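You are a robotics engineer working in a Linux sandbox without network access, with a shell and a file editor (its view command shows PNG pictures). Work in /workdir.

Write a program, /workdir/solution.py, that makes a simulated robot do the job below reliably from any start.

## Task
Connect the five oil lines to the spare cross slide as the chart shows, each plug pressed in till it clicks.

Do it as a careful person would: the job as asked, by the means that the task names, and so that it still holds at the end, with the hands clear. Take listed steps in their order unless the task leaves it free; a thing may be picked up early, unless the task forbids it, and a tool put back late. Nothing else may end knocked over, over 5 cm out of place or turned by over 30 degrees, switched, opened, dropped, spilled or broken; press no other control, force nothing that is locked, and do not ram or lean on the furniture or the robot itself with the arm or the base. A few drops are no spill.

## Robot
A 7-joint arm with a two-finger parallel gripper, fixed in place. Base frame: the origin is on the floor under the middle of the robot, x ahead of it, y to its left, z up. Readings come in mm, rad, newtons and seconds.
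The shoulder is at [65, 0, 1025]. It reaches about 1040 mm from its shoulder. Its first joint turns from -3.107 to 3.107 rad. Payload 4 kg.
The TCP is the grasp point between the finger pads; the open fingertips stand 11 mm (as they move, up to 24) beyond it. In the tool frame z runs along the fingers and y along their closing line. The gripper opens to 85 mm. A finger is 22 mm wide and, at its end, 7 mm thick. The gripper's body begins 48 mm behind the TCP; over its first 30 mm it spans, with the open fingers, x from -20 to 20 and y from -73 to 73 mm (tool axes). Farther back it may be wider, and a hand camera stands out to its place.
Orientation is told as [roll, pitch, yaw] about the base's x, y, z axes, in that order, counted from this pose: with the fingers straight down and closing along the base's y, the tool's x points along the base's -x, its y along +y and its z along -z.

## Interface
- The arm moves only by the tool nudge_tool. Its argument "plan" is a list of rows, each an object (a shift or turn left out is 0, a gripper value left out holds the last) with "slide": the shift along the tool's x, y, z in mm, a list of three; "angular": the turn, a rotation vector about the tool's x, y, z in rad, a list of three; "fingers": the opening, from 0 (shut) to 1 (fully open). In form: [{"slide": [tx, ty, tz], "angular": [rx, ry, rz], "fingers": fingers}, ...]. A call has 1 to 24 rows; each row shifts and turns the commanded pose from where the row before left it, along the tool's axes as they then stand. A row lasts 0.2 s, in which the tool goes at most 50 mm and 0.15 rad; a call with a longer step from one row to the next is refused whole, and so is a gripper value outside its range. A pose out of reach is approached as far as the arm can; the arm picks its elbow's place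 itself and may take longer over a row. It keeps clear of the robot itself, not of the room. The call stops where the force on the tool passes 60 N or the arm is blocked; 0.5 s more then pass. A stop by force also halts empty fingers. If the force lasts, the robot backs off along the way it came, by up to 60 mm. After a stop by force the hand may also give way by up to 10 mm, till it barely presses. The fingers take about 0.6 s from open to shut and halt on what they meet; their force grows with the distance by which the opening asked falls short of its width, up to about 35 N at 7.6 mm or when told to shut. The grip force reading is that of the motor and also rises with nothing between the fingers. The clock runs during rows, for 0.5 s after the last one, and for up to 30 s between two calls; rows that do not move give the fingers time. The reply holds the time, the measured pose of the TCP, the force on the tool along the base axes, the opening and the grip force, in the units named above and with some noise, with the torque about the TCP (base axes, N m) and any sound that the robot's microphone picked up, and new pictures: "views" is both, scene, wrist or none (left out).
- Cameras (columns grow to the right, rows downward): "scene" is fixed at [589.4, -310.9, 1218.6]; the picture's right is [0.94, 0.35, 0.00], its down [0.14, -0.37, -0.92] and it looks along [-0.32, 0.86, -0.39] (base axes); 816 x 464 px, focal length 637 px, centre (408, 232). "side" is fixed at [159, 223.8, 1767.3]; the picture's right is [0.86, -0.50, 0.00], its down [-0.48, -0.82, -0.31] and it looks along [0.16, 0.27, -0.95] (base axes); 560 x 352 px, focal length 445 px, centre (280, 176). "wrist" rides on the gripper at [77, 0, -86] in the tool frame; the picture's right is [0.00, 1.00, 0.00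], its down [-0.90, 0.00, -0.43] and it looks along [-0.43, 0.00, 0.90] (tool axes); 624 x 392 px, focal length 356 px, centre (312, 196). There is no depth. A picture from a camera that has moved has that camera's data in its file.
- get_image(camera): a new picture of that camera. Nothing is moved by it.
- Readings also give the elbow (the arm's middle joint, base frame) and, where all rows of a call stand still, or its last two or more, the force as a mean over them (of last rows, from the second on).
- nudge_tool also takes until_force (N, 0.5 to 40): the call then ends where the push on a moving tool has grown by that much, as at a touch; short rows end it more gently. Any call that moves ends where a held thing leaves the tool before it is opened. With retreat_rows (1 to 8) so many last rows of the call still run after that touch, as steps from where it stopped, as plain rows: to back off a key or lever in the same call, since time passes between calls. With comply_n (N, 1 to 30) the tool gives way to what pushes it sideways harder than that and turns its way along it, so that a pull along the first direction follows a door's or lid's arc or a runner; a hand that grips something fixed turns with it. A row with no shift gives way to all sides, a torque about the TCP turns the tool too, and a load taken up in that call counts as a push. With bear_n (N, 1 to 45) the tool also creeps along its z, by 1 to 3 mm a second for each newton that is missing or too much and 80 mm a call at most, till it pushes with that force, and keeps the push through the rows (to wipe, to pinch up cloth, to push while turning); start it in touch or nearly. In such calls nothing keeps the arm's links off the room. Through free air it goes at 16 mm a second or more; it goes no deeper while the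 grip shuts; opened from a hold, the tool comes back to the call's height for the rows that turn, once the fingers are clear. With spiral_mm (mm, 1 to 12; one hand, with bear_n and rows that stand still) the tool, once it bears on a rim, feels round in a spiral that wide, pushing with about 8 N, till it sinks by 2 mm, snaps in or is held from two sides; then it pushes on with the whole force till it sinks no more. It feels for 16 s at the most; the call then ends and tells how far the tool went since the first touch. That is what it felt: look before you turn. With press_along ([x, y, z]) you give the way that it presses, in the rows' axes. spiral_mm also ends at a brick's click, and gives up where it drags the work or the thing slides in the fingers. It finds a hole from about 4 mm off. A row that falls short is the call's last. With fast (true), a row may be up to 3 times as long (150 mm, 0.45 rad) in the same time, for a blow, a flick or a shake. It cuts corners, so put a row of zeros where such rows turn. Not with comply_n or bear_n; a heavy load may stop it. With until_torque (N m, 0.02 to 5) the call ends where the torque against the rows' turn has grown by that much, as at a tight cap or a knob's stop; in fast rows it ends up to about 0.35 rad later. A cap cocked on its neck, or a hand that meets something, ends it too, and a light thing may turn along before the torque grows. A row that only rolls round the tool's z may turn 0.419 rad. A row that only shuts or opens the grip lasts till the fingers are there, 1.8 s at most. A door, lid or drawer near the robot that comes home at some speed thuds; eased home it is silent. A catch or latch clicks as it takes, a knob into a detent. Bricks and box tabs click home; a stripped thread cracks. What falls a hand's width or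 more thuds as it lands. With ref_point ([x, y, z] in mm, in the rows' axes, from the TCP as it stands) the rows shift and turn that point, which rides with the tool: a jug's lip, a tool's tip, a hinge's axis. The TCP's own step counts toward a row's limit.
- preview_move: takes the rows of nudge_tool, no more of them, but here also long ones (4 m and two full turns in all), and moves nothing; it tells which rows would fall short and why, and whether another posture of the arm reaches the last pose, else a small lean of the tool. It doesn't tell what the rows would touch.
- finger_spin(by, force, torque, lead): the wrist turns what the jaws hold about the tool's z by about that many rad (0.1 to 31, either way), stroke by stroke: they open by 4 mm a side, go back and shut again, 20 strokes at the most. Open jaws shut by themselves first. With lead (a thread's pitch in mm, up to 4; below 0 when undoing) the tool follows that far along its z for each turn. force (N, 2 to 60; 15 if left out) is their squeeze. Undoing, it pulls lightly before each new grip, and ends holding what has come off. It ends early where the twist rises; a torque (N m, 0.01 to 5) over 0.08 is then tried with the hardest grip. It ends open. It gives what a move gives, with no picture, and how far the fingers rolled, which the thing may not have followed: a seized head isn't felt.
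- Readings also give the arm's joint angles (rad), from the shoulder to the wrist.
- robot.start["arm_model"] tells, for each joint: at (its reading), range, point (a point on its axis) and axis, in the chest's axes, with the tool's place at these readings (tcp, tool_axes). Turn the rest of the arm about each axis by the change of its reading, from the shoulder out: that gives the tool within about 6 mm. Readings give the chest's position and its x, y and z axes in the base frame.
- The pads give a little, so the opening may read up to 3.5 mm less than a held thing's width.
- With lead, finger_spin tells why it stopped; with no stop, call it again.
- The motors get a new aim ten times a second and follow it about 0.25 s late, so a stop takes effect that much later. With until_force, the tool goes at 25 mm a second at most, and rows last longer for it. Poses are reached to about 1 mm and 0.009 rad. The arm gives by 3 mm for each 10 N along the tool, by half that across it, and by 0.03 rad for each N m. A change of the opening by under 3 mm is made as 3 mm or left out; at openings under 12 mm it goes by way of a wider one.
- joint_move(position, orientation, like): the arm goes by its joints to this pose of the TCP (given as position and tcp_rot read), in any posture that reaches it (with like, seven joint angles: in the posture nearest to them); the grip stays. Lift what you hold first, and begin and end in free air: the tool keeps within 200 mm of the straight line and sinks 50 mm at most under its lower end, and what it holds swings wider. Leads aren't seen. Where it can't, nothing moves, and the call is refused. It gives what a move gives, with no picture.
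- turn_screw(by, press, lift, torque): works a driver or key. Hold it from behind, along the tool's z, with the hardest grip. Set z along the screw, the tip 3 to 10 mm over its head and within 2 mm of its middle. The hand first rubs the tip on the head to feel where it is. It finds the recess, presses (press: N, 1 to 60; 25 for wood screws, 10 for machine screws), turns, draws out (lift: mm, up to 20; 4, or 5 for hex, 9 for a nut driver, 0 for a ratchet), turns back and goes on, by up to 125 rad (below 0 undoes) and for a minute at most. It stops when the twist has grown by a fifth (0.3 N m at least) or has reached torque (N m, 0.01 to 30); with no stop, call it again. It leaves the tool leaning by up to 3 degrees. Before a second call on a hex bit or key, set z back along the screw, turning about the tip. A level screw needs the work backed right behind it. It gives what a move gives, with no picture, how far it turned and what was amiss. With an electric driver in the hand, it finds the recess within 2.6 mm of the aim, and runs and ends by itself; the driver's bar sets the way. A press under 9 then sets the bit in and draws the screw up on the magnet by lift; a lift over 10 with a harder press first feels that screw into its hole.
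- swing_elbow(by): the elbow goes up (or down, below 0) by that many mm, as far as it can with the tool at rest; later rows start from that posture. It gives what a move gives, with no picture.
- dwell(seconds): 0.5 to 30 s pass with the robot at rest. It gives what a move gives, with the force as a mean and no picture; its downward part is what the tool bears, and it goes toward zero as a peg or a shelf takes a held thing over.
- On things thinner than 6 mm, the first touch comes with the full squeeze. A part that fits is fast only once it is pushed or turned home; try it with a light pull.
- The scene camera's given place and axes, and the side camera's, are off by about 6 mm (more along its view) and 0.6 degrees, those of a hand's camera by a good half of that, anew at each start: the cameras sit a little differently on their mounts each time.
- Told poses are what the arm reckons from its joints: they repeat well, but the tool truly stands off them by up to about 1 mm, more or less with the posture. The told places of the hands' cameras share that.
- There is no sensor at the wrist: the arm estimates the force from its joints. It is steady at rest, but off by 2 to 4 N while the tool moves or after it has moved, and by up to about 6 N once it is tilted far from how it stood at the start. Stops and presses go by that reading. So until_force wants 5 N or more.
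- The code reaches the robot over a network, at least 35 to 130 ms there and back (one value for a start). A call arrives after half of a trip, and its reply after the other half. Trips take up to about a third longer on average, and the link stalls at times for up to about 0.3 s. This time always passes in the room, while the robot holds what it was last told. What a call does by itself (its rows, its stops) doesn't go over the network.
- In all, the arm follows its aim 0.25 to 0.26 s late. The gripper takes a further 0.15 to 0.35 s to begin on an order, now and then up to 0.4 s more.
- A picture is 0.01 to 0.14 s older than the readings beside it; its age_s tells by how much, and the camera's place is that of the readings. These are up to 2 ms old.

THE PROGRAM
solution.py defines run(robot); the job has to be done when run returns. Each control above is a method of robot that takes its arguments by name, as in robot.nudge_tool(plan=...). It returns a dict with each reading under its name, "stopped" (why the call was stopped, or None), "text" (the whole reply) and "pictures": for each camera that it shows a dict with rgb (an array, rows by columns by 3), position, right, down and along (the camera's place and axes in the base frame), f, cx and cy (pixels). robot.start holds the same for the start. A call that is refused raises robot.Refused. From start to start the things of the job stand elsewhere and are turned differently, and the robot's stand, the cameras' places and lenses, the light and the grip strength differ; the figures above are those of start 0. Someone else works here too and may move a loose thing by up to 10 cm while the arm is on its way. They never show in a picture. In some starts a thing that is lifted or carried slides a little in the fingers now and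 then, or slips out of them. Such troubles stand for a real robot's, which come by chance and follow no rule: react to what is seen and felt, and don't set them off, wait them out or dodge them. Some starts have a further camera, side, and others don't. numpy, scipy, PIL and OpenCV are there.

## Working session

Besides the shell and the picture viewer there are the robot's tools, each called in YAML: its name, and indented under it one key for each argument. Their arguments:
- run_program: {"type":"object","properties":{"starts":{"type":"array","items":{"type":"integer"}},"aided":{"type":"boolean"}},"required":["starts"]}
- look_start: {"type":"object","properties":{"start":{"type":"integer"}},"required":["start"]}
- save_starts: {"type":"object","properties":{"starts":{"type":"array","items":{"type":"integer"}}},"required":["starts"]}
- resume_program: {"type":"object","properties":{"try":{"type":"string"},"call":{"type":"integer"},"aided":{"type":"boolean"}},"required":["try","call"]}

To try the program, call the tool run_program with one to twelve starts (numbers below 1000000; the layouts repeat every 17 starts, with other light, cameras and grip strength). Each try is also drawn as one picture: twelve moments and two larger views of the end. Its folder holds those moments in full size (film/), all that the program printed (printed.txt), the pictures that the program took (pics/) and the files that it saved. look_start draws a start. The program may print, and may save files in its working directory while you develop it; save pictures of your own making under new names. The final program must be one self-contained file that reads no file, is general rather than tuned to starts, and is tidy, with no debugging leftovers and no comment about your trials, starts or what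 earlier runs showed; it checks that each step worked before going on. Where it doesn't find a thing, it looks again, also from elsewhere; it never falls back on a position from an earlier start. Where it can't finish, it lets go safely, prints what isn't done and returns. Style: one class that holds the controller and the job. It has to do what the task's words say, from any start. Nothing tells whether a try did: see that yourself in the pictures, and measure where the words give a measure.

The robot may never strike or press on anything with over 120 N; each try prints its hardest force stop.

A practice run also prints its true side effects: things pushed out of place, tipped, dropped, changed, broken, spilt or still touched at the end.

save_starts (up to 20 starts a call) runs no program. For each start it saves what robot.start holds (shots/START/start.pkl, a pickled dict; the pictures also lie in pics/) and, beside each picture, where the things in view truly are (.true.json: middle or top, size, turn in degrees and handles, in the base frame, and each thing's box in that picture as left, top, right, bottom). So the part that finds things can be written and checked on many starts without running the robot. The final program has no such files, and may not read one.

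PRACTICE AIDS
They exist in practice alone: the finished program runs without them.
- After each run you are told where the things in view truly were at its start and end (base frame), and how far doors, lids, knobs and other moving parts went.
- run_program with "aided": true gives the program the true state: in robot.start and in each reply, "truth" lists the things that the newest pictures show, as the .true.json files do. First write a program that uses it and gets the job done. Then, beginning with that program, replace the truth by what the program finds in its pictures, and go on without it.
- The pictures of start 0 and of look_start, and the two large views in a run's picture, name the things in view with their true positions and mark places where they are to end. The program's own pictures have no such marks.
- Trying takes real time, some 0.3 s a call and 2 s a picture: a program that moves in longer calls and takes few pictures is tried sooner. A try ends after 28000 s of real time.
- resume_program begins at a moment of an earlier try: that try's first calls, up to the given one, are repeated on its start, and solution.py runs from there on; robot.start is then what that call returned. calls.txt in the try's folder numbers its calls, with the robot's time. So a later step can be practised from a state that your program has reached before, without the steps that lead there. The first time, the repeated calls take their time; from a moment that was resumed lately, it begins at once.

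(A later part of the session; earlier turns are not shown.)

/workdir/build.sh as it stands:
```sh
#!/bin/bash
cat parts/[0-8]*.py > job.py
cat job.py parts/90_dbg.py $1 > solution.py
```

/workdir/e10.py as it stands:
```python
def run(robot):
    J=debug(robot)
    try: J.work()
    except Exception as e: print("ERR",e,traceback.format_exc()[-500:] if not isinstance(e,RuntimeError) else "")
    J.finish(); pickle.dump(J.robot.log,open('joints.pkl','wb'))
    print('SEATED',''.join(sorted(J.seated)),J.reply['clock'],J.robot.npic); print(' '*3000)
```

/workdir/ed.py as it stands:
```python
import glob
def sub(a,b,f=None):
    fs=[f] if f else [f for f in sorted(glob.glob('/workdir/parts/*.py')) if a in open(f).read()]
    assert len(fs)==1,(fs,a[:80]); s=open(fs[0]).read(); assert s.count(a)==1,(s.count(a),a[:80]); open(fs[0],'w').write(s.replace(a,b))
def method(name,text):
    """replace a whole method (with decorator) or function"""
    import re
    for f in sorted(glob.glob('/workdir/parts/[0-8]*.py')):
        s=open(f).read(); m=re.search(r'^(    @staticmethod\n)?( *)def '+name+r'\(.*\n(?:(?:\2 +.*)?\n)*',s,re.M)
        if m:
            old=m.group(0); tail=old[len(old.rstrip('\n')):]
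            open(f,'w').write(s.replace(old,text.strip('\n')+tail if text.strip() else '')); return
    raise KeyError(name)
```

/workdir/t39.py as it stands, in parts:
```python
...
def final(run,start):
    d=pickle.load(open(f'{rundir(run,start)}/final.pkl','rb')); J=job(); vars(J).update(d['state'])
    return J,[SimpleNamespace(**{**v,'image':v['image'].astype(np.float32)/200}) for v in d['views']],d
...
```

```bash
cd /workdir && cat parts/50_act.py; cat parts/90_dbg.py
```

```text
    # -------------------------------------------------------------- searching

    def is_loose(self, plug, anchor=None):
        """Whether this can be a plug that still has to be connected, on a line held at the anchor."""
        return (all(np.linalg.norm(plug.centre - self.rim(port) - BODY * UP) > 14 for port in self.seated)
                and (anchor is None or np.linalg.norm(plug.centre - self.rim(anchor)) < LINE_LENGTH + 30))

    def survey(self, u, v, colours):
        """Takes a wide view, and yields the lying plugs of these colours that it seems to show."""
        spot = self.at(u, v)
        view = self.look(spot, 520)
        floor = spot + np.mgrid[-330:331:3.0, -330:331:3.0, 3:4].reshape(3, -1).T
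        floor = floor[self.in_sight(view, floor) & (self.clearance(floor) == 0)]
        for colour in colours:
            shown = sample(self.paint(view, colour, 520), project(view, floor)) > 0.6
            for plug in self.find_plugs([view], colour, spot, 330):
                yield colour, plug, floor[shown & (np.linalg.norm(floor - plug.centre, axis=1) < 200)]

    def find_lines(self):
        """Notes roughly where each line lies."""
        sightings = [sighting for u in (-330, 280) for sighting in self.survey(u, 90, COLOURS)]
        for colour, plug, points in sorted(sightings, key=lambda sighting: sighting[1].score):
            if plug.score > 0.45:
                self.expected[colour], self.clutter[colour] = plug.centre, points

    def inspect(self, colour, near, anchor):
        """Looks closely at a place: the colour's loose plugs, and points on all loose things."""
        views = self.look_round(near)
        plugs = [plug for plug in self.find_plugs(views, colour, near, 110)
                 if plug.score > 0.55 and self.is_loose(plug, anchor)]
        plugs = [plug for plug in plugs[:1 if anchor else 2] if plug.score > plugs[0].score - 0.15]
        middle = np.mean([plug.centre for plug in plugs], 0) if plugs else near
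        return SimpleNamespace(colour=colour, views=views, plugs=plugs, loose=self.loose_points(views, middle))

    def likely_places(self, colour, anchor):
        """Where a loose plug may be: where it is expected, where its line leads, then all over the bench."""
        last = self.expected.get(colour)
        if last is not None:
            yield last
        if anchor:
            points = self.loose_points(self.look_round(self.rim(anchor)), self.rim(anchor))[colour]
            for distance, place, way in self.line_from(anchor, points)[-1:]:
                end = place + min(LINE_LENGTH - distance, 60) * way
                yield np.r_[end[:2], self.ground(end) + 15]
        spots = [(-330, 90), (280, 90), (-75, 55), (75, 55), (0, 160), (-250, -80), (250, -80), (-550, 150), (500, 150)]
        for u, v in sorted(spots, key=lambda spot: last is not None and np.linalg.norm(self.at(*spot) - last)):
            if abs(u) < 100:
                yield self.at(u, v, 30)
            elif anchor is None or abs(u - PORTS[anchor][0]) < LINE_LENGTH + 100:
                plugs = [plug for _, plug, _ in self.survey(u, v, [colour]) if self.is_loose(plug, anchor)]
                yield from (plug.centre for plug in plugs[:1] if plug.score > 0.35)

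    def find_loose(self, colour, anchor):
        """A scene that shows a loose plug of this colour, else one of its line at the anchor, else None."""
        for near in self.likely_places(colour, anchor):
            scene = self.inspect(colour, near, anchor)
            if scene.plugs:
                self.expected[colour] = np.mean([plug.centre for plug in scene.plugs], 0)
                return scene
        return anchor and self.inspect(colour, self.rim(anchor), anchor)

    def line_on_socket(self, port, own, certain):
        """Looks whether another line lies where a plug would clamp it on the socket; if that is certain,
        takes the nearest. Returns a scene, the place and the line's direction there, or None.
        White is hard to tell from the pale blocks, so it counts only right over the socket's brass."""
        colours = [colour for colour, ports in self.lines.items() if colour != own and self.seated & set(ports)]
        if not colours:
            return None
        rim = self.rim(port)
        loose = self.loose_points(self.look_round(rim), rim)
        points = np.concatenate([loose[colour][:0 if colour == 'white' else None] for colour in colours])
        self.strands = points[points[:, 2] > rim[2] + 4]
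        crossings = []
        for colour in colours:
            radius, low, high, least = ((9, 0, 16, 25 - 10 * certain) if colour == 'white' else
                                        (16 + 10 * certain, -8, 28 + 15 * certain, 25))
            offsets = loose[colour] - rim
            near = offsets[(np.hypot(*offsets.T[:2]) < radius) & (low < offsets[:, 2]) & (offsets[:, 2] < high)]
            if len(near) > least:
                way = np.linalg.svd((near - near.mean(0)) * (1, 1, 0.5), full_matrices=False)[2][0] * (1, 1, 2)
                crossing = near.mean(0) - way * (near.mean(0)[:2] @ way[:2]) / max(way[:2] @ way[:2], 0.3)
                print('   line near socket', colour, len(near), (crossing @ self.plate_axes).round(1))  # DBG
                gap = np.hypot(*crossing[:2]) - 7.5 - 2.5 * ramp(crossing[2], 0, 4)
                if certain or gap < 0:
                    crossings.append((gap, SimpleNamespace(colour=colour, loose=loose), rim + crossing, unit(way)))
        return min(crossings, key=lambda entry: entry[0])[1:] if crossings else None

    def looks_empty(self, port, views):
        """Whether the views show the port's bore and no plug of its colour."""
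        body = self.rim(port) + np.linspace(6, 22, 5)[:, None] * UP
        shown = [sample(self.paint(view, self.colour_of(port), 300), project(view, body)) for view in views]
        return np.mean(shown) < 0.15 and any(self.bore_pixel(view, self.rim(port)) is not None for view in views)

    def empty_ports(self):
        """Looks over all ports, and once more at each that seems to have no plug."""
        views = self.look_round(self.at(0, 50, RIM))
        return {port for port in PORTS
                if self.looks_empty(port, views) and self.looks_empty(port, self.look_round(self.rim(port)))}

    def look_again(self, scene, plug):
        """The plug's pose from where the hand now stands; None if it is no longer there."""
        views = self.painted(scene.views + [self.snapshot()], scene.colour, plug.centre)
        fresh = self.refine_plug(views + views[-1:], plug.centre, plug.stem, 1.5, plug.lying)
        score = self.plug_score(views[-1:], fresh.centre[None], fresh.stem[None])[0]
        if score < 0.7 or np.linalg.norm(fresh.centre - plug.centre) > 2: print('   again', (fresh.centre - plug.centre).round(1), round(float(score), 2))  # DBG
        return fresh if score > 0.4 and np.linalg.norm(fresh.centre - plug.centre) < 6 else None

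    # -------------------------------------------------------------- handling

    def holds_plug(self):
        return 13.5 < self.reply['opening'] < 20.5 and self.reply['grip_force'] > 10

    def close_on(self, pos, rot):
        """Goes down along the fingers to a pose, feeling its way at the end, and shuts the grip."""
        self.move((pos - 45 * rot[:, 2], rot), step=25.0)
        if not self.move((pos, rot), step=5.0, until_force=9):
            self.shift(UP * 1.0)
        return np.linalg.norm(self.pos - pos) < 4 and self.send([{'fingers': 0.0}])

    def let_go(self, opening=26):
        """Opens the fingers a little and draws them back."""
        self.set_fingers(opening)
        self.shift(-100 * self.rot[:, 2], step=20.0)

    def pick(self, scene, plans):
        """Takes hold by the first of the plans that the arm can follow; returns that plan or None."""
        for plan in plans[:4]:
            grasp = plan.grasp
            if (self.travel(grasp.pos - 100 * grasp.rot[:, 2], grasp.rot, plan.joints)
                    and self.in_reach((grasp.pos, grasp.rot), *zip(plan.pos, plan.rot))):
                break
        else:
            return None
        self.set_fingers(grasp.opening)
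        if plan.part.pinch:
            return plan if self.close_on(grasp.pos - 1.5 * plan.part.lying * UP, grasp.rot) else self.let_go()
        plug = self.look_again(scene, plan.part)
        if plug is None:
            return None
        spin = np.cross(plan.part.stem, plug.stem)
        pos, rot = plug.centre + turn(spin) @ (grasp.pos - plan.part.centre), turn(spin) @ grasp.rot
        if self.close_on(pos, rot) and self.holds_plug():
            plan.miss = (self.pos - pos) @ rot * (1, 0, 1)
            return plan
        print('   missed', (self.pos - pos).round(1), self.reply['opening'])  # DBG
        return self.let_go(grasp.opening)

    def carry(self, plan):
        """Takes what is held along the plan's path; a line held at its other end is not pulled on."""
        poses = list(zip(plan.pos, plan.rot))[:None if plan.port else -1]
        if not plan.anchor and not plan.part.pinch:
            return self.move(*poses, step=22.0, angle=0.1)
        arrived = self.move(*poses, step=12.0, angle=0.1, until_force=9 if plan.part.pinch else 13)
        self.tried['snagged'] += bool(plan.anchor) and 'force' in str(self.reply['stopped'])
        return arrived

    def move_aside(self, plan):
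        """Carries what is held to the plan's end and lets go of it there, or else where it came from."""
        self.spots.append(plan.spot)
        if self.carry(plan):
            self.lay_down(plan.pos[-1], plan.rot[-1])
        elif self.holds_plug():
            self.put_back(plan)
        else:
            self.let_go()

    def lower(self):
        """Takes what is held straight down, so that it does not fall when the fingers open."""
        self.shift((self.ground(self.pos, 30) + 30 - self.pos[2]).clip(max=0) * UP, step=5.0, until_force=9)

    def lay_down(self, pos, rot):
        self.move((pos + UP, rot), step=5.0, until_force=9)
        if self.pos[2] > pos[2] + 60:
            self.lower()
        self.let_go()

    def put_back(self, plan):
        """Returns the held plug the way it came, and lays it down."""
        last = np.argmin(np.linalg.norm(plan.pos - self.pos, axis=1))
        self.move(*zip(plan.pos[last::-1], plan.rot[last::-1]), step=20.0, angle=0.1)
        self.lay_down(plan.grasp.pos, plan.grasp.rot)

    def tap(self, place, rot, rim):
        """Taps the held plug's stem down at a place, and tells how far it sank below the rim."""
        self.shift((rim + 2.5 - self.pos[2]) * UP, step=4.0)
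        self.move((np.r_[place[:2], rim + 2.5], rot), step=4.0)
        depth = rim - self.press(rim - 5, 11)
        print(f' {depth:.1f}', end='')  # DBG
        return depth

    def feel_into_bore(self, hover, rot):
        """Taps the stem on the rim to learn its height, then round the bore till the stem sinks in.
        A doubtful find has to have more rim beyond it. Returns the TCP's height at the rim, or None."""
        axes = np.array([np.cross(rot[:, 1], UP), rot[:, 1]])
        for side in (4.5, -4.5):
            self.shift((hover[2] - self.pos[2]) * UP, step=4.0)
            self.move((hover + side * axes[1], rot), step=8.0)
            rim = self.press(hover[2] - 2 * (HOVER - TIP), 8)
            print(f'   rim {rim - hover[2] + HOVER - TIP:.1f} taps', end='')  # DBG
            if rim > hover[2] + TIP - HOVER - 2.5 or self.clicked or not self.holds_plug():
                break
        for count, offset in enumerate(TAPS @ axes):
            if self.clicked or not self.holds_plug() or rim < hover[2] + TIP - HOVER - 2.5:
                break
            depth = self.tap(hover + offset, rot, rim)
            found = self.pos
            if depth < -2 or np.hypot(*(found - hover - offset)[:2]) > 4:
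                break
            if depth > 3:
                print(' at', (axes @ (self.pos - hover)).round(1), end='')  # DBG
                beyond = found + 4.5 * unit(offset - 0.1 * axes[1])
                if (count < 3 and depth > 5) or self.tap(beyond, rot, rim) < 3 < self.tap(found, rot, rim):
                    return rim
                break
        self.shift((hover[2] - self.pos[2]) * UP, step=4.0)
        return None

    def touch(self, floor, force):
        """Like a press, but it goes on after an earlier click."""
        clicked, self.clicked = self.clicked, False
        reached = self.press(floor, force)
        self.clicked |= clicked
        return reached

    def press(self, floor, force):
        """Pushes straight down till a click, at most to this height of the TCP and with this force,
        eases off and returns the height reached. The aim gives way to side forces and keeps the hand
        from tilting under the load, since either would jam the stem."""
        aim, aim_rot, rot, unloaded = self.pos, self.rot, self.rot, self.force
        done = self.clicked
        while not done:
            done = self.clicked
            step = np.clip(0.15 * (self.force - unloaded), -1.2, 1.2) * (1, 1, 0) - 2 * UP
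            tilt = Rotation.from_matrix(rot @ self.rot.T).as_rotvec()
            if self.send([{'slide': (step @ aim_rot).tolist(), 'angular': (tilt @ aim_rot).tolist()}]):
                aim, aim_rot = aim + step, turn(tilt) @ aim_rot
            elif 'left the tool' in str(self.reply['stopped']):
                aim, aim_rot = self.pos, self.rot
            else:
                return self.pos[2]
            done |= self.pos[2] < floor or self.force[2] - unloaded[2] > force
        reached = self.pos[2]
        if force > 15: self.probe('press', round(reached - floor, 1), (self.force - unloaded).round())  # DBG
        back = Rotation.from_matrix(aim_rot.T @ self.rot).as_rotvec()
        self.send([{'slide': (0.3 * (self.pos - aim) @ aim_rot).tolist(), 'angular': (0.3 * back).tolist()}] * 3)
        if force > 15: self.probe('eased', round(self.pos[2] - reached, 1))  # DBG
        return reached

    def settle_by_shoulder(self, grasp, port):
        """Sets the fingertips on a plug that stands in its port, on either side of its boot, and presses
        it home if need be. Tells whether it is right down, which it is not with a line caught under it."""
        self.set_fingers(26)
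        corner = self.pos + self.rot @ [11 * grasp.flip, 0, 24.3]
        offset = self.rim(port) + (BODY + TIP) * UP - corner
        self.shift(offset * UP, step=8.0)
        self.shift(offset * (1, 1, 0), step=8.0)
        self.set_fingers(10)
        home = self.pos[2] - TIP + BODY
        proud = self.touch(home - 5, 8) - home
        print(f' shoulder {proud:.1f}', end='')  # DBG
        if self.clicked:
            return proud < PROUD
        self.touch(home - 5, 54)
        self.touch(home - 5, 20)
        self.shift(6 * UP, step=3.0)
        left = self.touch(home - 5, 8) - home
        print(f' again {left:.1f};', end='')  # DBG
        return left < np.clip(proud - 1.7, PROUD / 2, PROUD)

    def insert(self, plan, port):
        """Presses the held plug into the port and lets go of it; tells whether it went home.
        A plug that does not is drawn out again and stays in the hand."""
        hover, rot = plan.pos[-1] + plan.rot[-1] @ plan.miss, plan.rot[-1]
        if abs(self.joints[2]) > 0.2:
            self.note(self.robot.swing_elbow(by=200))
        self.clicked = False
        rim = self.feel_into_bore(hover, rot)
        if rim is None:
            return False
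        standing, home = self.pos, rim - TIP + BODY
        sunk = home - self.press(home - 5, 26)
        down = (self.clicked and 0.2 < sunk < 3) or self.settle_by_shoulder(plan.grasp, port)
        if self.clicked and (down or self.tried['clamped'] > 3):
            self.let_go()
            self.probe('left')  # DBG
            return True
        self.probe('DRAWN')  # DBG
        self.tried['clamped'] += 1
        self.set_fingers(28)
        self.move((np.r_[standing[:2], hover[2] + BODY + 3 - HOVER], rot), step=5.0, until_force=10)
        self.send([{'fingers': 0.0}])
        if self.holds_plug():
            self.shift((hover - self.pos) * UP, step=3.0)
        return False

    # -------------------------------------------------------------------- job

    def clear_socket(self, port, colour, clamped):
        """Draws other lines off the socket, looking again each time; tells whether it is free."""
        for certain in (clamped, False, False):
            found = self.line_on_socket(port, colour, certain)
            if found is None:
                return True
            plan = self.pick(found[0], self.safest(self.ways_off_socket(found[0], port, *found[1:])))
            if plan:
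                self.move_aside(plan)
            self.tried['cleared'] += 1
        return False

    def connect_plug(self, colour, port, anchor):
        """One attempt at bringing a loose plug of this colour into the port, or to a better place."""
        scene = self.find_loose(colour, anchor)
        plan = scene and self.pick(scene, self.plans(scene, port, anchor))
        if plan is None:
            self.tried['missed'] += 1
        elif plan.port is None:
            self.move_aside(plan)
            self.tried['aside'] += 1
            self.expected[colour] = plan.spot
        elif self.carry(plan) and self.holds_plug() and self.insert(plan, port):
            self.seated.add(port)
            trail = self.at(*PORTS[port], 15) + np.arange(0, 201, 10)[:, None] * level(plan.direction)
            self.expected[colour], self.clutter[colour] = trail[17], trail[:0 if anchor else None]
        elif self.holds_plug():
            self.put_back(plan)
        else:
            self.expected[colour] = (self.pos + self.rot @ plan.grasp.centre) * (1, 1, 0) + (self.origin[2] + 15) * UP
            self.let_go()

    def colour_of(self, port):
        return next(colour for colour, ports in self.lines.items() if port in ports)

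    def connect_port(self, port):
        colour = self.colour_of(port)
        anchor = next((other for other in self.lines[colour] if other in self.seated), None)
        self.tried, self.spots, clamped = Counter(), [], 0
        for attempt in range(ATTEMPTS):
            if port in self.seated:
                return
            free = self.clear_socket(port, colour, self.tried['clamped'] > clamped)
            clamped = self.tried['clamped']
            if free or attempt % 3 == 2:
                self.connect_plug(colour, port, anchor)

    def shuts_in(self, port):
        """Whether a plug in this port would leave an empty port of the manifold between two plugs."""
        row = ''.join('x' if other in self.seated | {port} else '-' for other in PORTS if other.isdigit())
        return port.isdigit() and '-' in row.strip('-')

    def work(self):
        self.find_plate()
        self.read_chart()
        self.find_lines()
        for rounds_left in reversed(range(ROUNDS)):
            for port in PORT_ORDER:
                if not (rounds_left and self.shuts_in(port)):
                    self.connect_port(port)
            self.seated -= self.empty_ports()
            if self.seated == set(PORTS):
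                return

    def finish(self):
        """Sets down whatever is still held, takes the hand away and tells what is not done."""
        if self.reply['grip_force'] > 10:
            self.lower()
            self.let_go()
        self.go_home()
        missing = [port for port in PORTS if port not in self.seated]
        if missing:
            print('Not done: no plug is pressed home in', ', '.join(missing))
        else:
            print('All five lines are connected.')


import pickle, time, traceback
class Spy:
    def __init__(s, robot): s.r = robot; s.start = robot.start; s.Refused = robot.Refused; s.log = []; s.n = 0; s.npic=0
    def __getattr__(s, name):
        def call(**kw):
            try: r = getattr(s.r, name)(**kw)
            except s.Refused as e: print('   ! REFUSED', s.n, name, str(e)[:60]); raise
            s.n += name != 'preview_move'; s.last = r
            if name not in ('preview_move', 'get_image'): s.log.append((s.n, name, len(kw.get('plan', ())), r['joint angles'], r['position'], r['tcp_rot'], (r.get('stopped') or '')[:90], [f.name for f in traceback.extract_stack()[-7:-1]]))
            if name == 'get_image': s.npic += 1; s.pic = r
            if name != 'preview_move' and name != 'get_image':
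                short = [k for k in r if k.startswith('out of')]
                if (r.get('stopped') and 'it sank' not in r['stopped']) or short or r.get('heard') not in (None, 'snap'): print('   !', s.n, name, r.get('heard') or '', (r.get('stopped') or '')[:70], 'SHORT' if short else '', r['position'], r['contact_force'], np.round(r['joint angles'], 1) if short or 'blocked' in str(r.get('stopped')) else '')
            return r
        return call
class Dbg(OilLineJob):
    count = 0
    def truth(s, colour): return [s.local(np.array(t['centre'])).round() for t in (s.robot.pic.get('truth') or []) if t['name'] == colour + ' plug']
    def state(s): return {k: getattr(s, k) for k in ('origin', 'plate_axes', 'mount_error', 'chart_stand', 'lines', 'seated', 'expected', 'clutter', 'strands', 'tried', 'spots', 'shoulder', 'limits')}
    def pack(s, v): return {**vars(v), 'image': (np.clip(v.image, 0, 1.27) * 200).astype(np.uint8)}
    def connect_plug(s, colour, port, anchor):
        s.now = colour, port; print(f'# {s.robot.n} t={s.reply["clock"]:.0f} {colour}->{port}'); pickle.dump(s.state(), open(f'state_{s.robot.n}.pkl', 'wb'))
        super().connect_plug(colour, port, anchor)
    def inspect(s, colour, near, anchor):
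        sc = super().inspect(colour, near, anchor)
        pickle.dump(dict(state=s.state(), views=[s.pack(v) for v in sc.views], colour=colour, near=near, anchor=anchor, truth=s.robot.pic.get('truth')), open(f'scene_{s.robot.n}.pkl', 'wb'))
        print(f'  {s.robot.n} saw', *[f'{s.local(p.centre).round()} h{np.degrees(wrap(azimuth_of(p.stem) + np.pi / 4)):.0f} d{np.degrees(-np.arcsin(p.stem[2])):.0f} s{p.score:.2f}' for p in sc.plugs], 'true', *s.truth(colour))
        return sc
    def pick(s, scene, plans):
        t = time.process_time(); p = super().pick(scene, plans); q = p or (plans[0] if plans else None); d = lambda a: round(np.degrees(wrap(a + np.pi / 4)))
        if q: print(f'  {s.robot.n} pick {"ok" if p else "FAILED"} #{[i for i, x in enumerate(plans) if x is q][0]} cost {q.cost:.1f} risk {q.grasp.risk:.1f} {"" if q.port else "ASIDE "}{f"PINCH {q.part.slack:.0f} {s.local(q.part.centre).round()}>{s.local(q.spot).round()} " if q.part.pinch else ""}tilt {np.degrees(q.grasp.tilt):.0f}/{q.grasp.flip} head {d(getattr(q, "heading", -np.pi / 4))} trail {d(getattr(q, "direction", -np.pi / 4))} spin {np.degrees(q.spin):.0f} top {q.pos[:, 2].max() - s.origin[2]:.0f} open {s.reply["opening"]}')
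        else: print('  NO PLAN')
        return p
    def probe(s, tag, *more):
        T = [t['centre'] for t in s.robot.get_image(camera='scene').get('truth') or [] if t['name'] == s.now[0] + ' plug' and np.linalg.norm(t['centre'] - s.rim(s.now[1])) < 30] if s.robot.start.get('truth') else []
        print(f' {tag}', *more, *(['click'] if s.clicked and tag == 'press' else []), *[f'z{t[2] - 801:.0f}' for t in T], end='\n' if tag == 'left' else ';')
    def line_on_socket(s, port, own, certain):
        keep = []; lr = s.look_round; s.look_round = lambda t: keep.append(lr(t)) or keep[0]; n = s.robot.n; st = pickle.dumps(s.state())
        r = super().line_on_socket(port, own, certain); del s.look_round
        if keep: open(f'state_{n}.pkl', 'wb').write(st); pickle.dump(dict(state=s.state(), views=[s.pack(v) for v in keep[0]], colour=own, port=port, truth=s.robot.pic.get('truth')), open(f'sock_{s.robot.n}.pkl', 'wb'))
        if r: print(f'# {n} CLEAR {port} of {r[0].colour}')
        return r
    def empty_ports(s):
        keep = []; lr = s.look_round; s.look_round = lambda t: keep.append(lr(t)) or keep[-1]; r = super().empty_ports(); del s.look_round
        pickle.dump(dict(state=s.state(), views=[s.pack(v) for v in keep[0]], truth=s.robot.pic.get('truth')), open('final.pkl', 'wb'))
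        print('EMPTY', r, 'TRUE', *[f'{p}:{next((int(t[2] - 60) for t in s.truth(c) if np.hypot(*(t[:2] - PORTS[p])) < 5), None)}' for c, ps in s.lines.items() for p in ps])
        return r
    def feel_into_bore(s, hover, rot):
        s.snapshot(); T = [t for t in s.robot.pic.get('truth') or [] if t['name'] == s.now[0] + ' plug' and np.linalg.norm(t['centre'] - s.rim(s.now[1]) - 40 * UP) < 25]
        if T: print(f'   tilt {T[0].get("tilt")}', end='')
        r = super().feel_into_bore(hover, rot)
        if r is None: print(' NOT IN')
        return r
def debug(robot):
    np.set_printoptions(suppress=True, precision=1, linewidth=170); return Dbg(Spy(robot))
```

```bash
cd /workdir && ls runs | tail -8 && grep -h -A1 '   again' runs/03[0-4]_*/*/printed.txt runs/03[0-4]_*/printed.txt 2>/dev/null | grep -v '^--' | cut -c1-110 | awk '/again/{a=$0; getline b; print a " | " substr(b,1,40)}' | awk '{print}' | sort -k6 | head -70; ls runs/034* | head -20
```

```text
034_start124
034_start126
034_start127
034_start129
034_start130
034_start131
034_start132
034_start135
   again [-0.1 -0.3  0. ] 0.37 |   476 pick FAILED #0 cost 7.3 risk 0.5 t
   again [-0.  -0.2  0. ] 0.38 |   499 pick FAILED #0 cost 7.4 risk 0.5 t
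   again [-0.  -0.1  0. ] 0.38 |   522 pick FAILED #0 cost 8.4 risk 1.4 t
   again [-0.3  0.2  0. ] 0.39 |   389 pick FAILED #0 cost 7.6 risk 0.8 t
   again [-0.7  0.2  0. ] 0.44 |   418 pick ok #0 cost 8.0 risk 1.0 tilt 
   again [-0.3  0.4  0. ] 0.49 |   1067 pick ok #0 cost 11.6 risk 1.7 til
   again [-0.6  0.2  0. ] 0.49 |   291 pick ok #0 cost 6.8 risk 2.2 tilt 
   again [-0.7  0.7  0. ] 0.52 |   648 pick ok #0 cost 5.3 risk 0.7 tilt 
   again [ 0.2 -0.7 -0.3] 0.53 |   1105 pick ok #0 cost 6.5 risk 2.6 tilt
   again [-0.2 -0.2  0. ] 0.53 |   1608 pick ok #0 cost 7.4 risk 1.3 tilt
   again [-0.5  0.1  0. ] 0.53 |   181 pick ok #0 cost 8.4 risk 1.2 tilt 
   again [-0.3 -0.1  0. ] 0.53 |   717 pick ok #0 cost 6.2 risk 0.7 tilt 
   again [-0.2  0.4  0. ] 0.54 |   556 pick ok #0 cost 6.2 risk 0.6 tilt 
   again [0.2 0.1 0. ] 0.54 |   652 pick ok #0 cost 7.7 risk 1.5 tilt 
   again [0.2 0.6 0. ] 0.54 |   791 pick ok #0 cost 5.7 risk 0.4 tilt 
   again [-0.4  0.5  0. ] 0.55 |   729 pick ok #0 cost 5.8 risk 0.7 tilt 
   again [0.1 0.1 0. ] 0.55 |   749 pick ok #0 cost 4.9 risk 1.1 tilt 
   again [-0.2  0.5  0. ] 0.55 |   780 pick ok #0 cost 6.5 risk 0.4 tilt 
   again [-0.1 -0.1  0. ] 0.55 |   785 pick ok #0 cost 4.5 risk 0.7 tilt 
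   again [0.1 0.1 0. ] 0.55 |   827 pick ok #0 cost 7.6 risk 0.4 tilt 
   again [0.5 0.4 0. ] 0.56 |    ! 401 swing_elbow   SHORT [155.2, 750
   again [ 1.3 -1.  -1.8] 0.56 |    missed [ 1.7 -2.7  3.9] 0.0
   again [-0.1  0.4  0. ] 0.56 |   511 pick ok #0 cost 6.3 risk 1.2 tilt 
   again [0.1 0.1 0. ] 0.56 |   521 pick ok #0 cost 6.9 risk 0.7 tilt 
   again [0.2 0.7 0. ] 0.56 |   609 pick ok #0 cost 7.3 risk 0.8 tilt 
   again [0.3 0.  0. ] 0.56 |   912 pick ok #0 cost 8.4 risk 1.1 tilt 
   again [0.1 0.1 0. ] 0.56 |   920 pick ok #0 cost 6.4 risk 0.6 tilt 
   again [-0.2  0.5  0. ] 0.57 |    ! 567 swing_elbow   SHORT [362.7, 534
   again [ 0.2 -0.9 -0.9] 0.57 |   532 pick ok #0 cost 7.4 risk 3.6 tilt 
   again [0.3 0.2 0. ] 0.57 |   585 pick ok #0 cost 6.8 risk 0.6 tilt 
   again [0.3 0.2 0. ] 0.58 |   1018 pick ok #0 cost 5.9 risk 0.7 tilt
   again [-0.2  0.2  0. ] 0.58 |   32 pick ok #0 cost 2.9 risk 0.8 tilt 4
   again [0.1 0.1 0. ] 0.58 |   496 pick ok #0 cost 3.9 risk 0.7 tilt 
   again [-0.1  0.2  0. ] 0.58 |   585 pick ok #0 cost 5.3 risk 0.6 tilt 
   again [0.3 0.3 0. ] 0.58 |   732 pick ok #0 cost 5.9 risk 0.7 tilt 
   again [-0.1  0.1  0. ] 0.59 |   178 pick ok #0 cost 8.5 risk 0.7 tilt 
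   again [ 0.3 -0.1 -0.1] 0.59 |   534 pick ok #0 cost 5.8 risk 0.7 tilt 
   again [0.2 0.3 0. ] 0.59 |   573 pick ok #0 cost 4.5 risk 0.4 tilt 
   again [-0.6  1.2  0. ] 0.59 |   628 pick ok #0 cost 7.2 risk 2.3 tilt 
   again [-0.4  0.1  1. ] 0.59 |   753 pick ok #0 cost 3.9 risk 0.6 tilt 
   again [0.7 0.6 0. ] 0.6 |   42 pick ok #0 cost 3.3 risk 0.8 tilt 4
   again [-0.1  0.1  0. ] 0.6 |   662 pick ok #0 cost 4.2 risk 0.7 tilt 
   again [-0.3  0.1  0. ] 0.6 |   883 pick ok #0 cost 5.8 risk 1.4 tilt 
   again [0.3 0.1 0. ] 0.61 |   581 pick ok #0 cost 5.4 risk 0.6 tilt 
   again [0.2 0.3 0. ] 0.61 |   627 pick ok #0 cost 5.1 risk 0.6 tilt 
   again [-0.1 -0.   0. ] 0.61 |   676 pick ok #0 cost 5.8 risk 0.7 tilt 
   again [0.5 0.1 0. ] 0.61 |   748 pick ok #0 cost 6.4 risk 0.8 tilt 
   again [-0.2  0.3  0. ] 0.62 |   350 pick ok #0 cost 5.5 risk 0.6 tilt 
   again [0.  0.2 0. ] 0.62 |   357 pick ok #0 cost 5.5 risk 0.5 tilt 
   again [0.4 0.3 0. ] 0.62 |   409 pick ok #0 cost 5.8 risk 1.2 tilt 
   again [0.2 0.5 0. ] 0.62 |   427 pick ok #0 cost 4.7 risk 0.6 tilt 
   again [-0.3  0.3  0. ] 0.62 |   553 pick ok #0 cost 5.9 risk 1.9 tilt 
   again [ 0.  -0.4 -0.5] 0.62 |   707 pick ok #0 cost 8.4 risk 0.1 tilt 
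   again [ 0.7 -0.1 -1.3] 0.63 |   671 pick ok #0 cost 5.1 risk 0.5 tilt 
   again [0.2 1.2 0. ] 0.66 |   40 pick ok #0 cost 3.0 risk 0.7 tilt 4
   again [0.5 0.2 0. ] 0.67 |   1421 pick ok #0 cost 10.7 risk 1.8 til
   again [1.6 0.6 0. ] 0.68 |   1053 pick ok #0 cost 7.9 risk 0.7 tilt
   again [-0.2  0.2  1. ] 0.68 |   786 pick ok #0 cost 4.2 risk 1.1 tilt 
   again [-0.3 -0.3  0. ] 0.69 |   114 pick ok #0 cost 3.4 risk 1.2 tilt 
   again [1.  1.1 0. ] 0.69 |   44 pick ok #0 cost 3.0 risk 0.7 tilt 4
   again [-0.1  0.5  0. ] 0.69 |   635 pick ok #0 cost 7.2 risk 0.7 tilt 
   again [1.5 1.1 1. ] 0.76 |   602 pick ok #0 cost 9.4 risk 5.7 tilt 
   again [ 0.8 -0.5  0. ] 0.48 |   421 pick ok #0 cost 7.0 risk 0.4 tilt 
   again [ 0.5 -0.1  0. ] 0.54 |   1421 pick ok #0 cost 8.4 risk 2.2 tilt
   again [ 0.3 -0.1  0. ] 0.54 |   42 pick ok #0 cost 2.9 risk 0.7 tilt 4
   again [ 0.3 -0.3  0. ] 0.54 |   780 pick ok #0 cost 8.1 risk 0.7 tilt 
   again [ 0.2 -0.6  0. ] 0.56 |   555 pick ok #0 cost 7.0 risk 0.6 tilt 
   again [ 0.4 -0.2  0. ] 0.57 |   561 pick ok #0 cost 5.8 risk 0.7 tilt 
   again [ 0.8 -0.1  0. ] 0.58 |   32 pick ok #0 cost 3.2 risk 0.7 tilt 4
   again [ 0.8 -0.2  0. ] 0.61 |    ! 775 nudge_tool  stopped in row 9: t
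runs/034_start120:
calls.txt
film
film.png
final.pkl
joints.pkl
pics
printed.txt
scene_150.pkl
scene_215.pkl
scene_289.pkl
scene_31.pkl
scene_350.pkl
scene_424.pkl
scene_464.pkl
scene_532.pkl
scene_54.pkl
scene_565.pkl
scene_640.pkl
scene_708.pkl
```

```bash
cd /workdir && cat > tmp/e.py <<'EOF'
from ed import *
sub("return fresh if score > 0.4 and","return fresh if score > 0.3 and")
EOF
PYTHONPATH=. python tmp/e.py; cat > clean.sh <<'EOF'
#!/bin/bash
cat parts/[0-8]*.py | grep -v '# DBG' > job_clean.py
cat job_clean.py parts/95_run.txt > ${1:-solution.py}
EOF
chmod +x clean.sh; ./clean.sh tmp/final.py; python -m pyflakes tmp/final.py 2>&1 | head; python -c "import ast;ast.parse(open('tmp/final.py').read())"; awk 'length>120{print FILENAME": "FNR": "length}' tmp/final.py; ./build.sh e10.py; cp -r parts parts_035; df -h . | tail -1
```

```text
python3.13: No module named pyflakes
tmp/final.py: 432: 121
tmp/final.py: 797: 121
tmp/final.py: 931: 123
/dev/vda        252G  9.2G   73G  12% /
```

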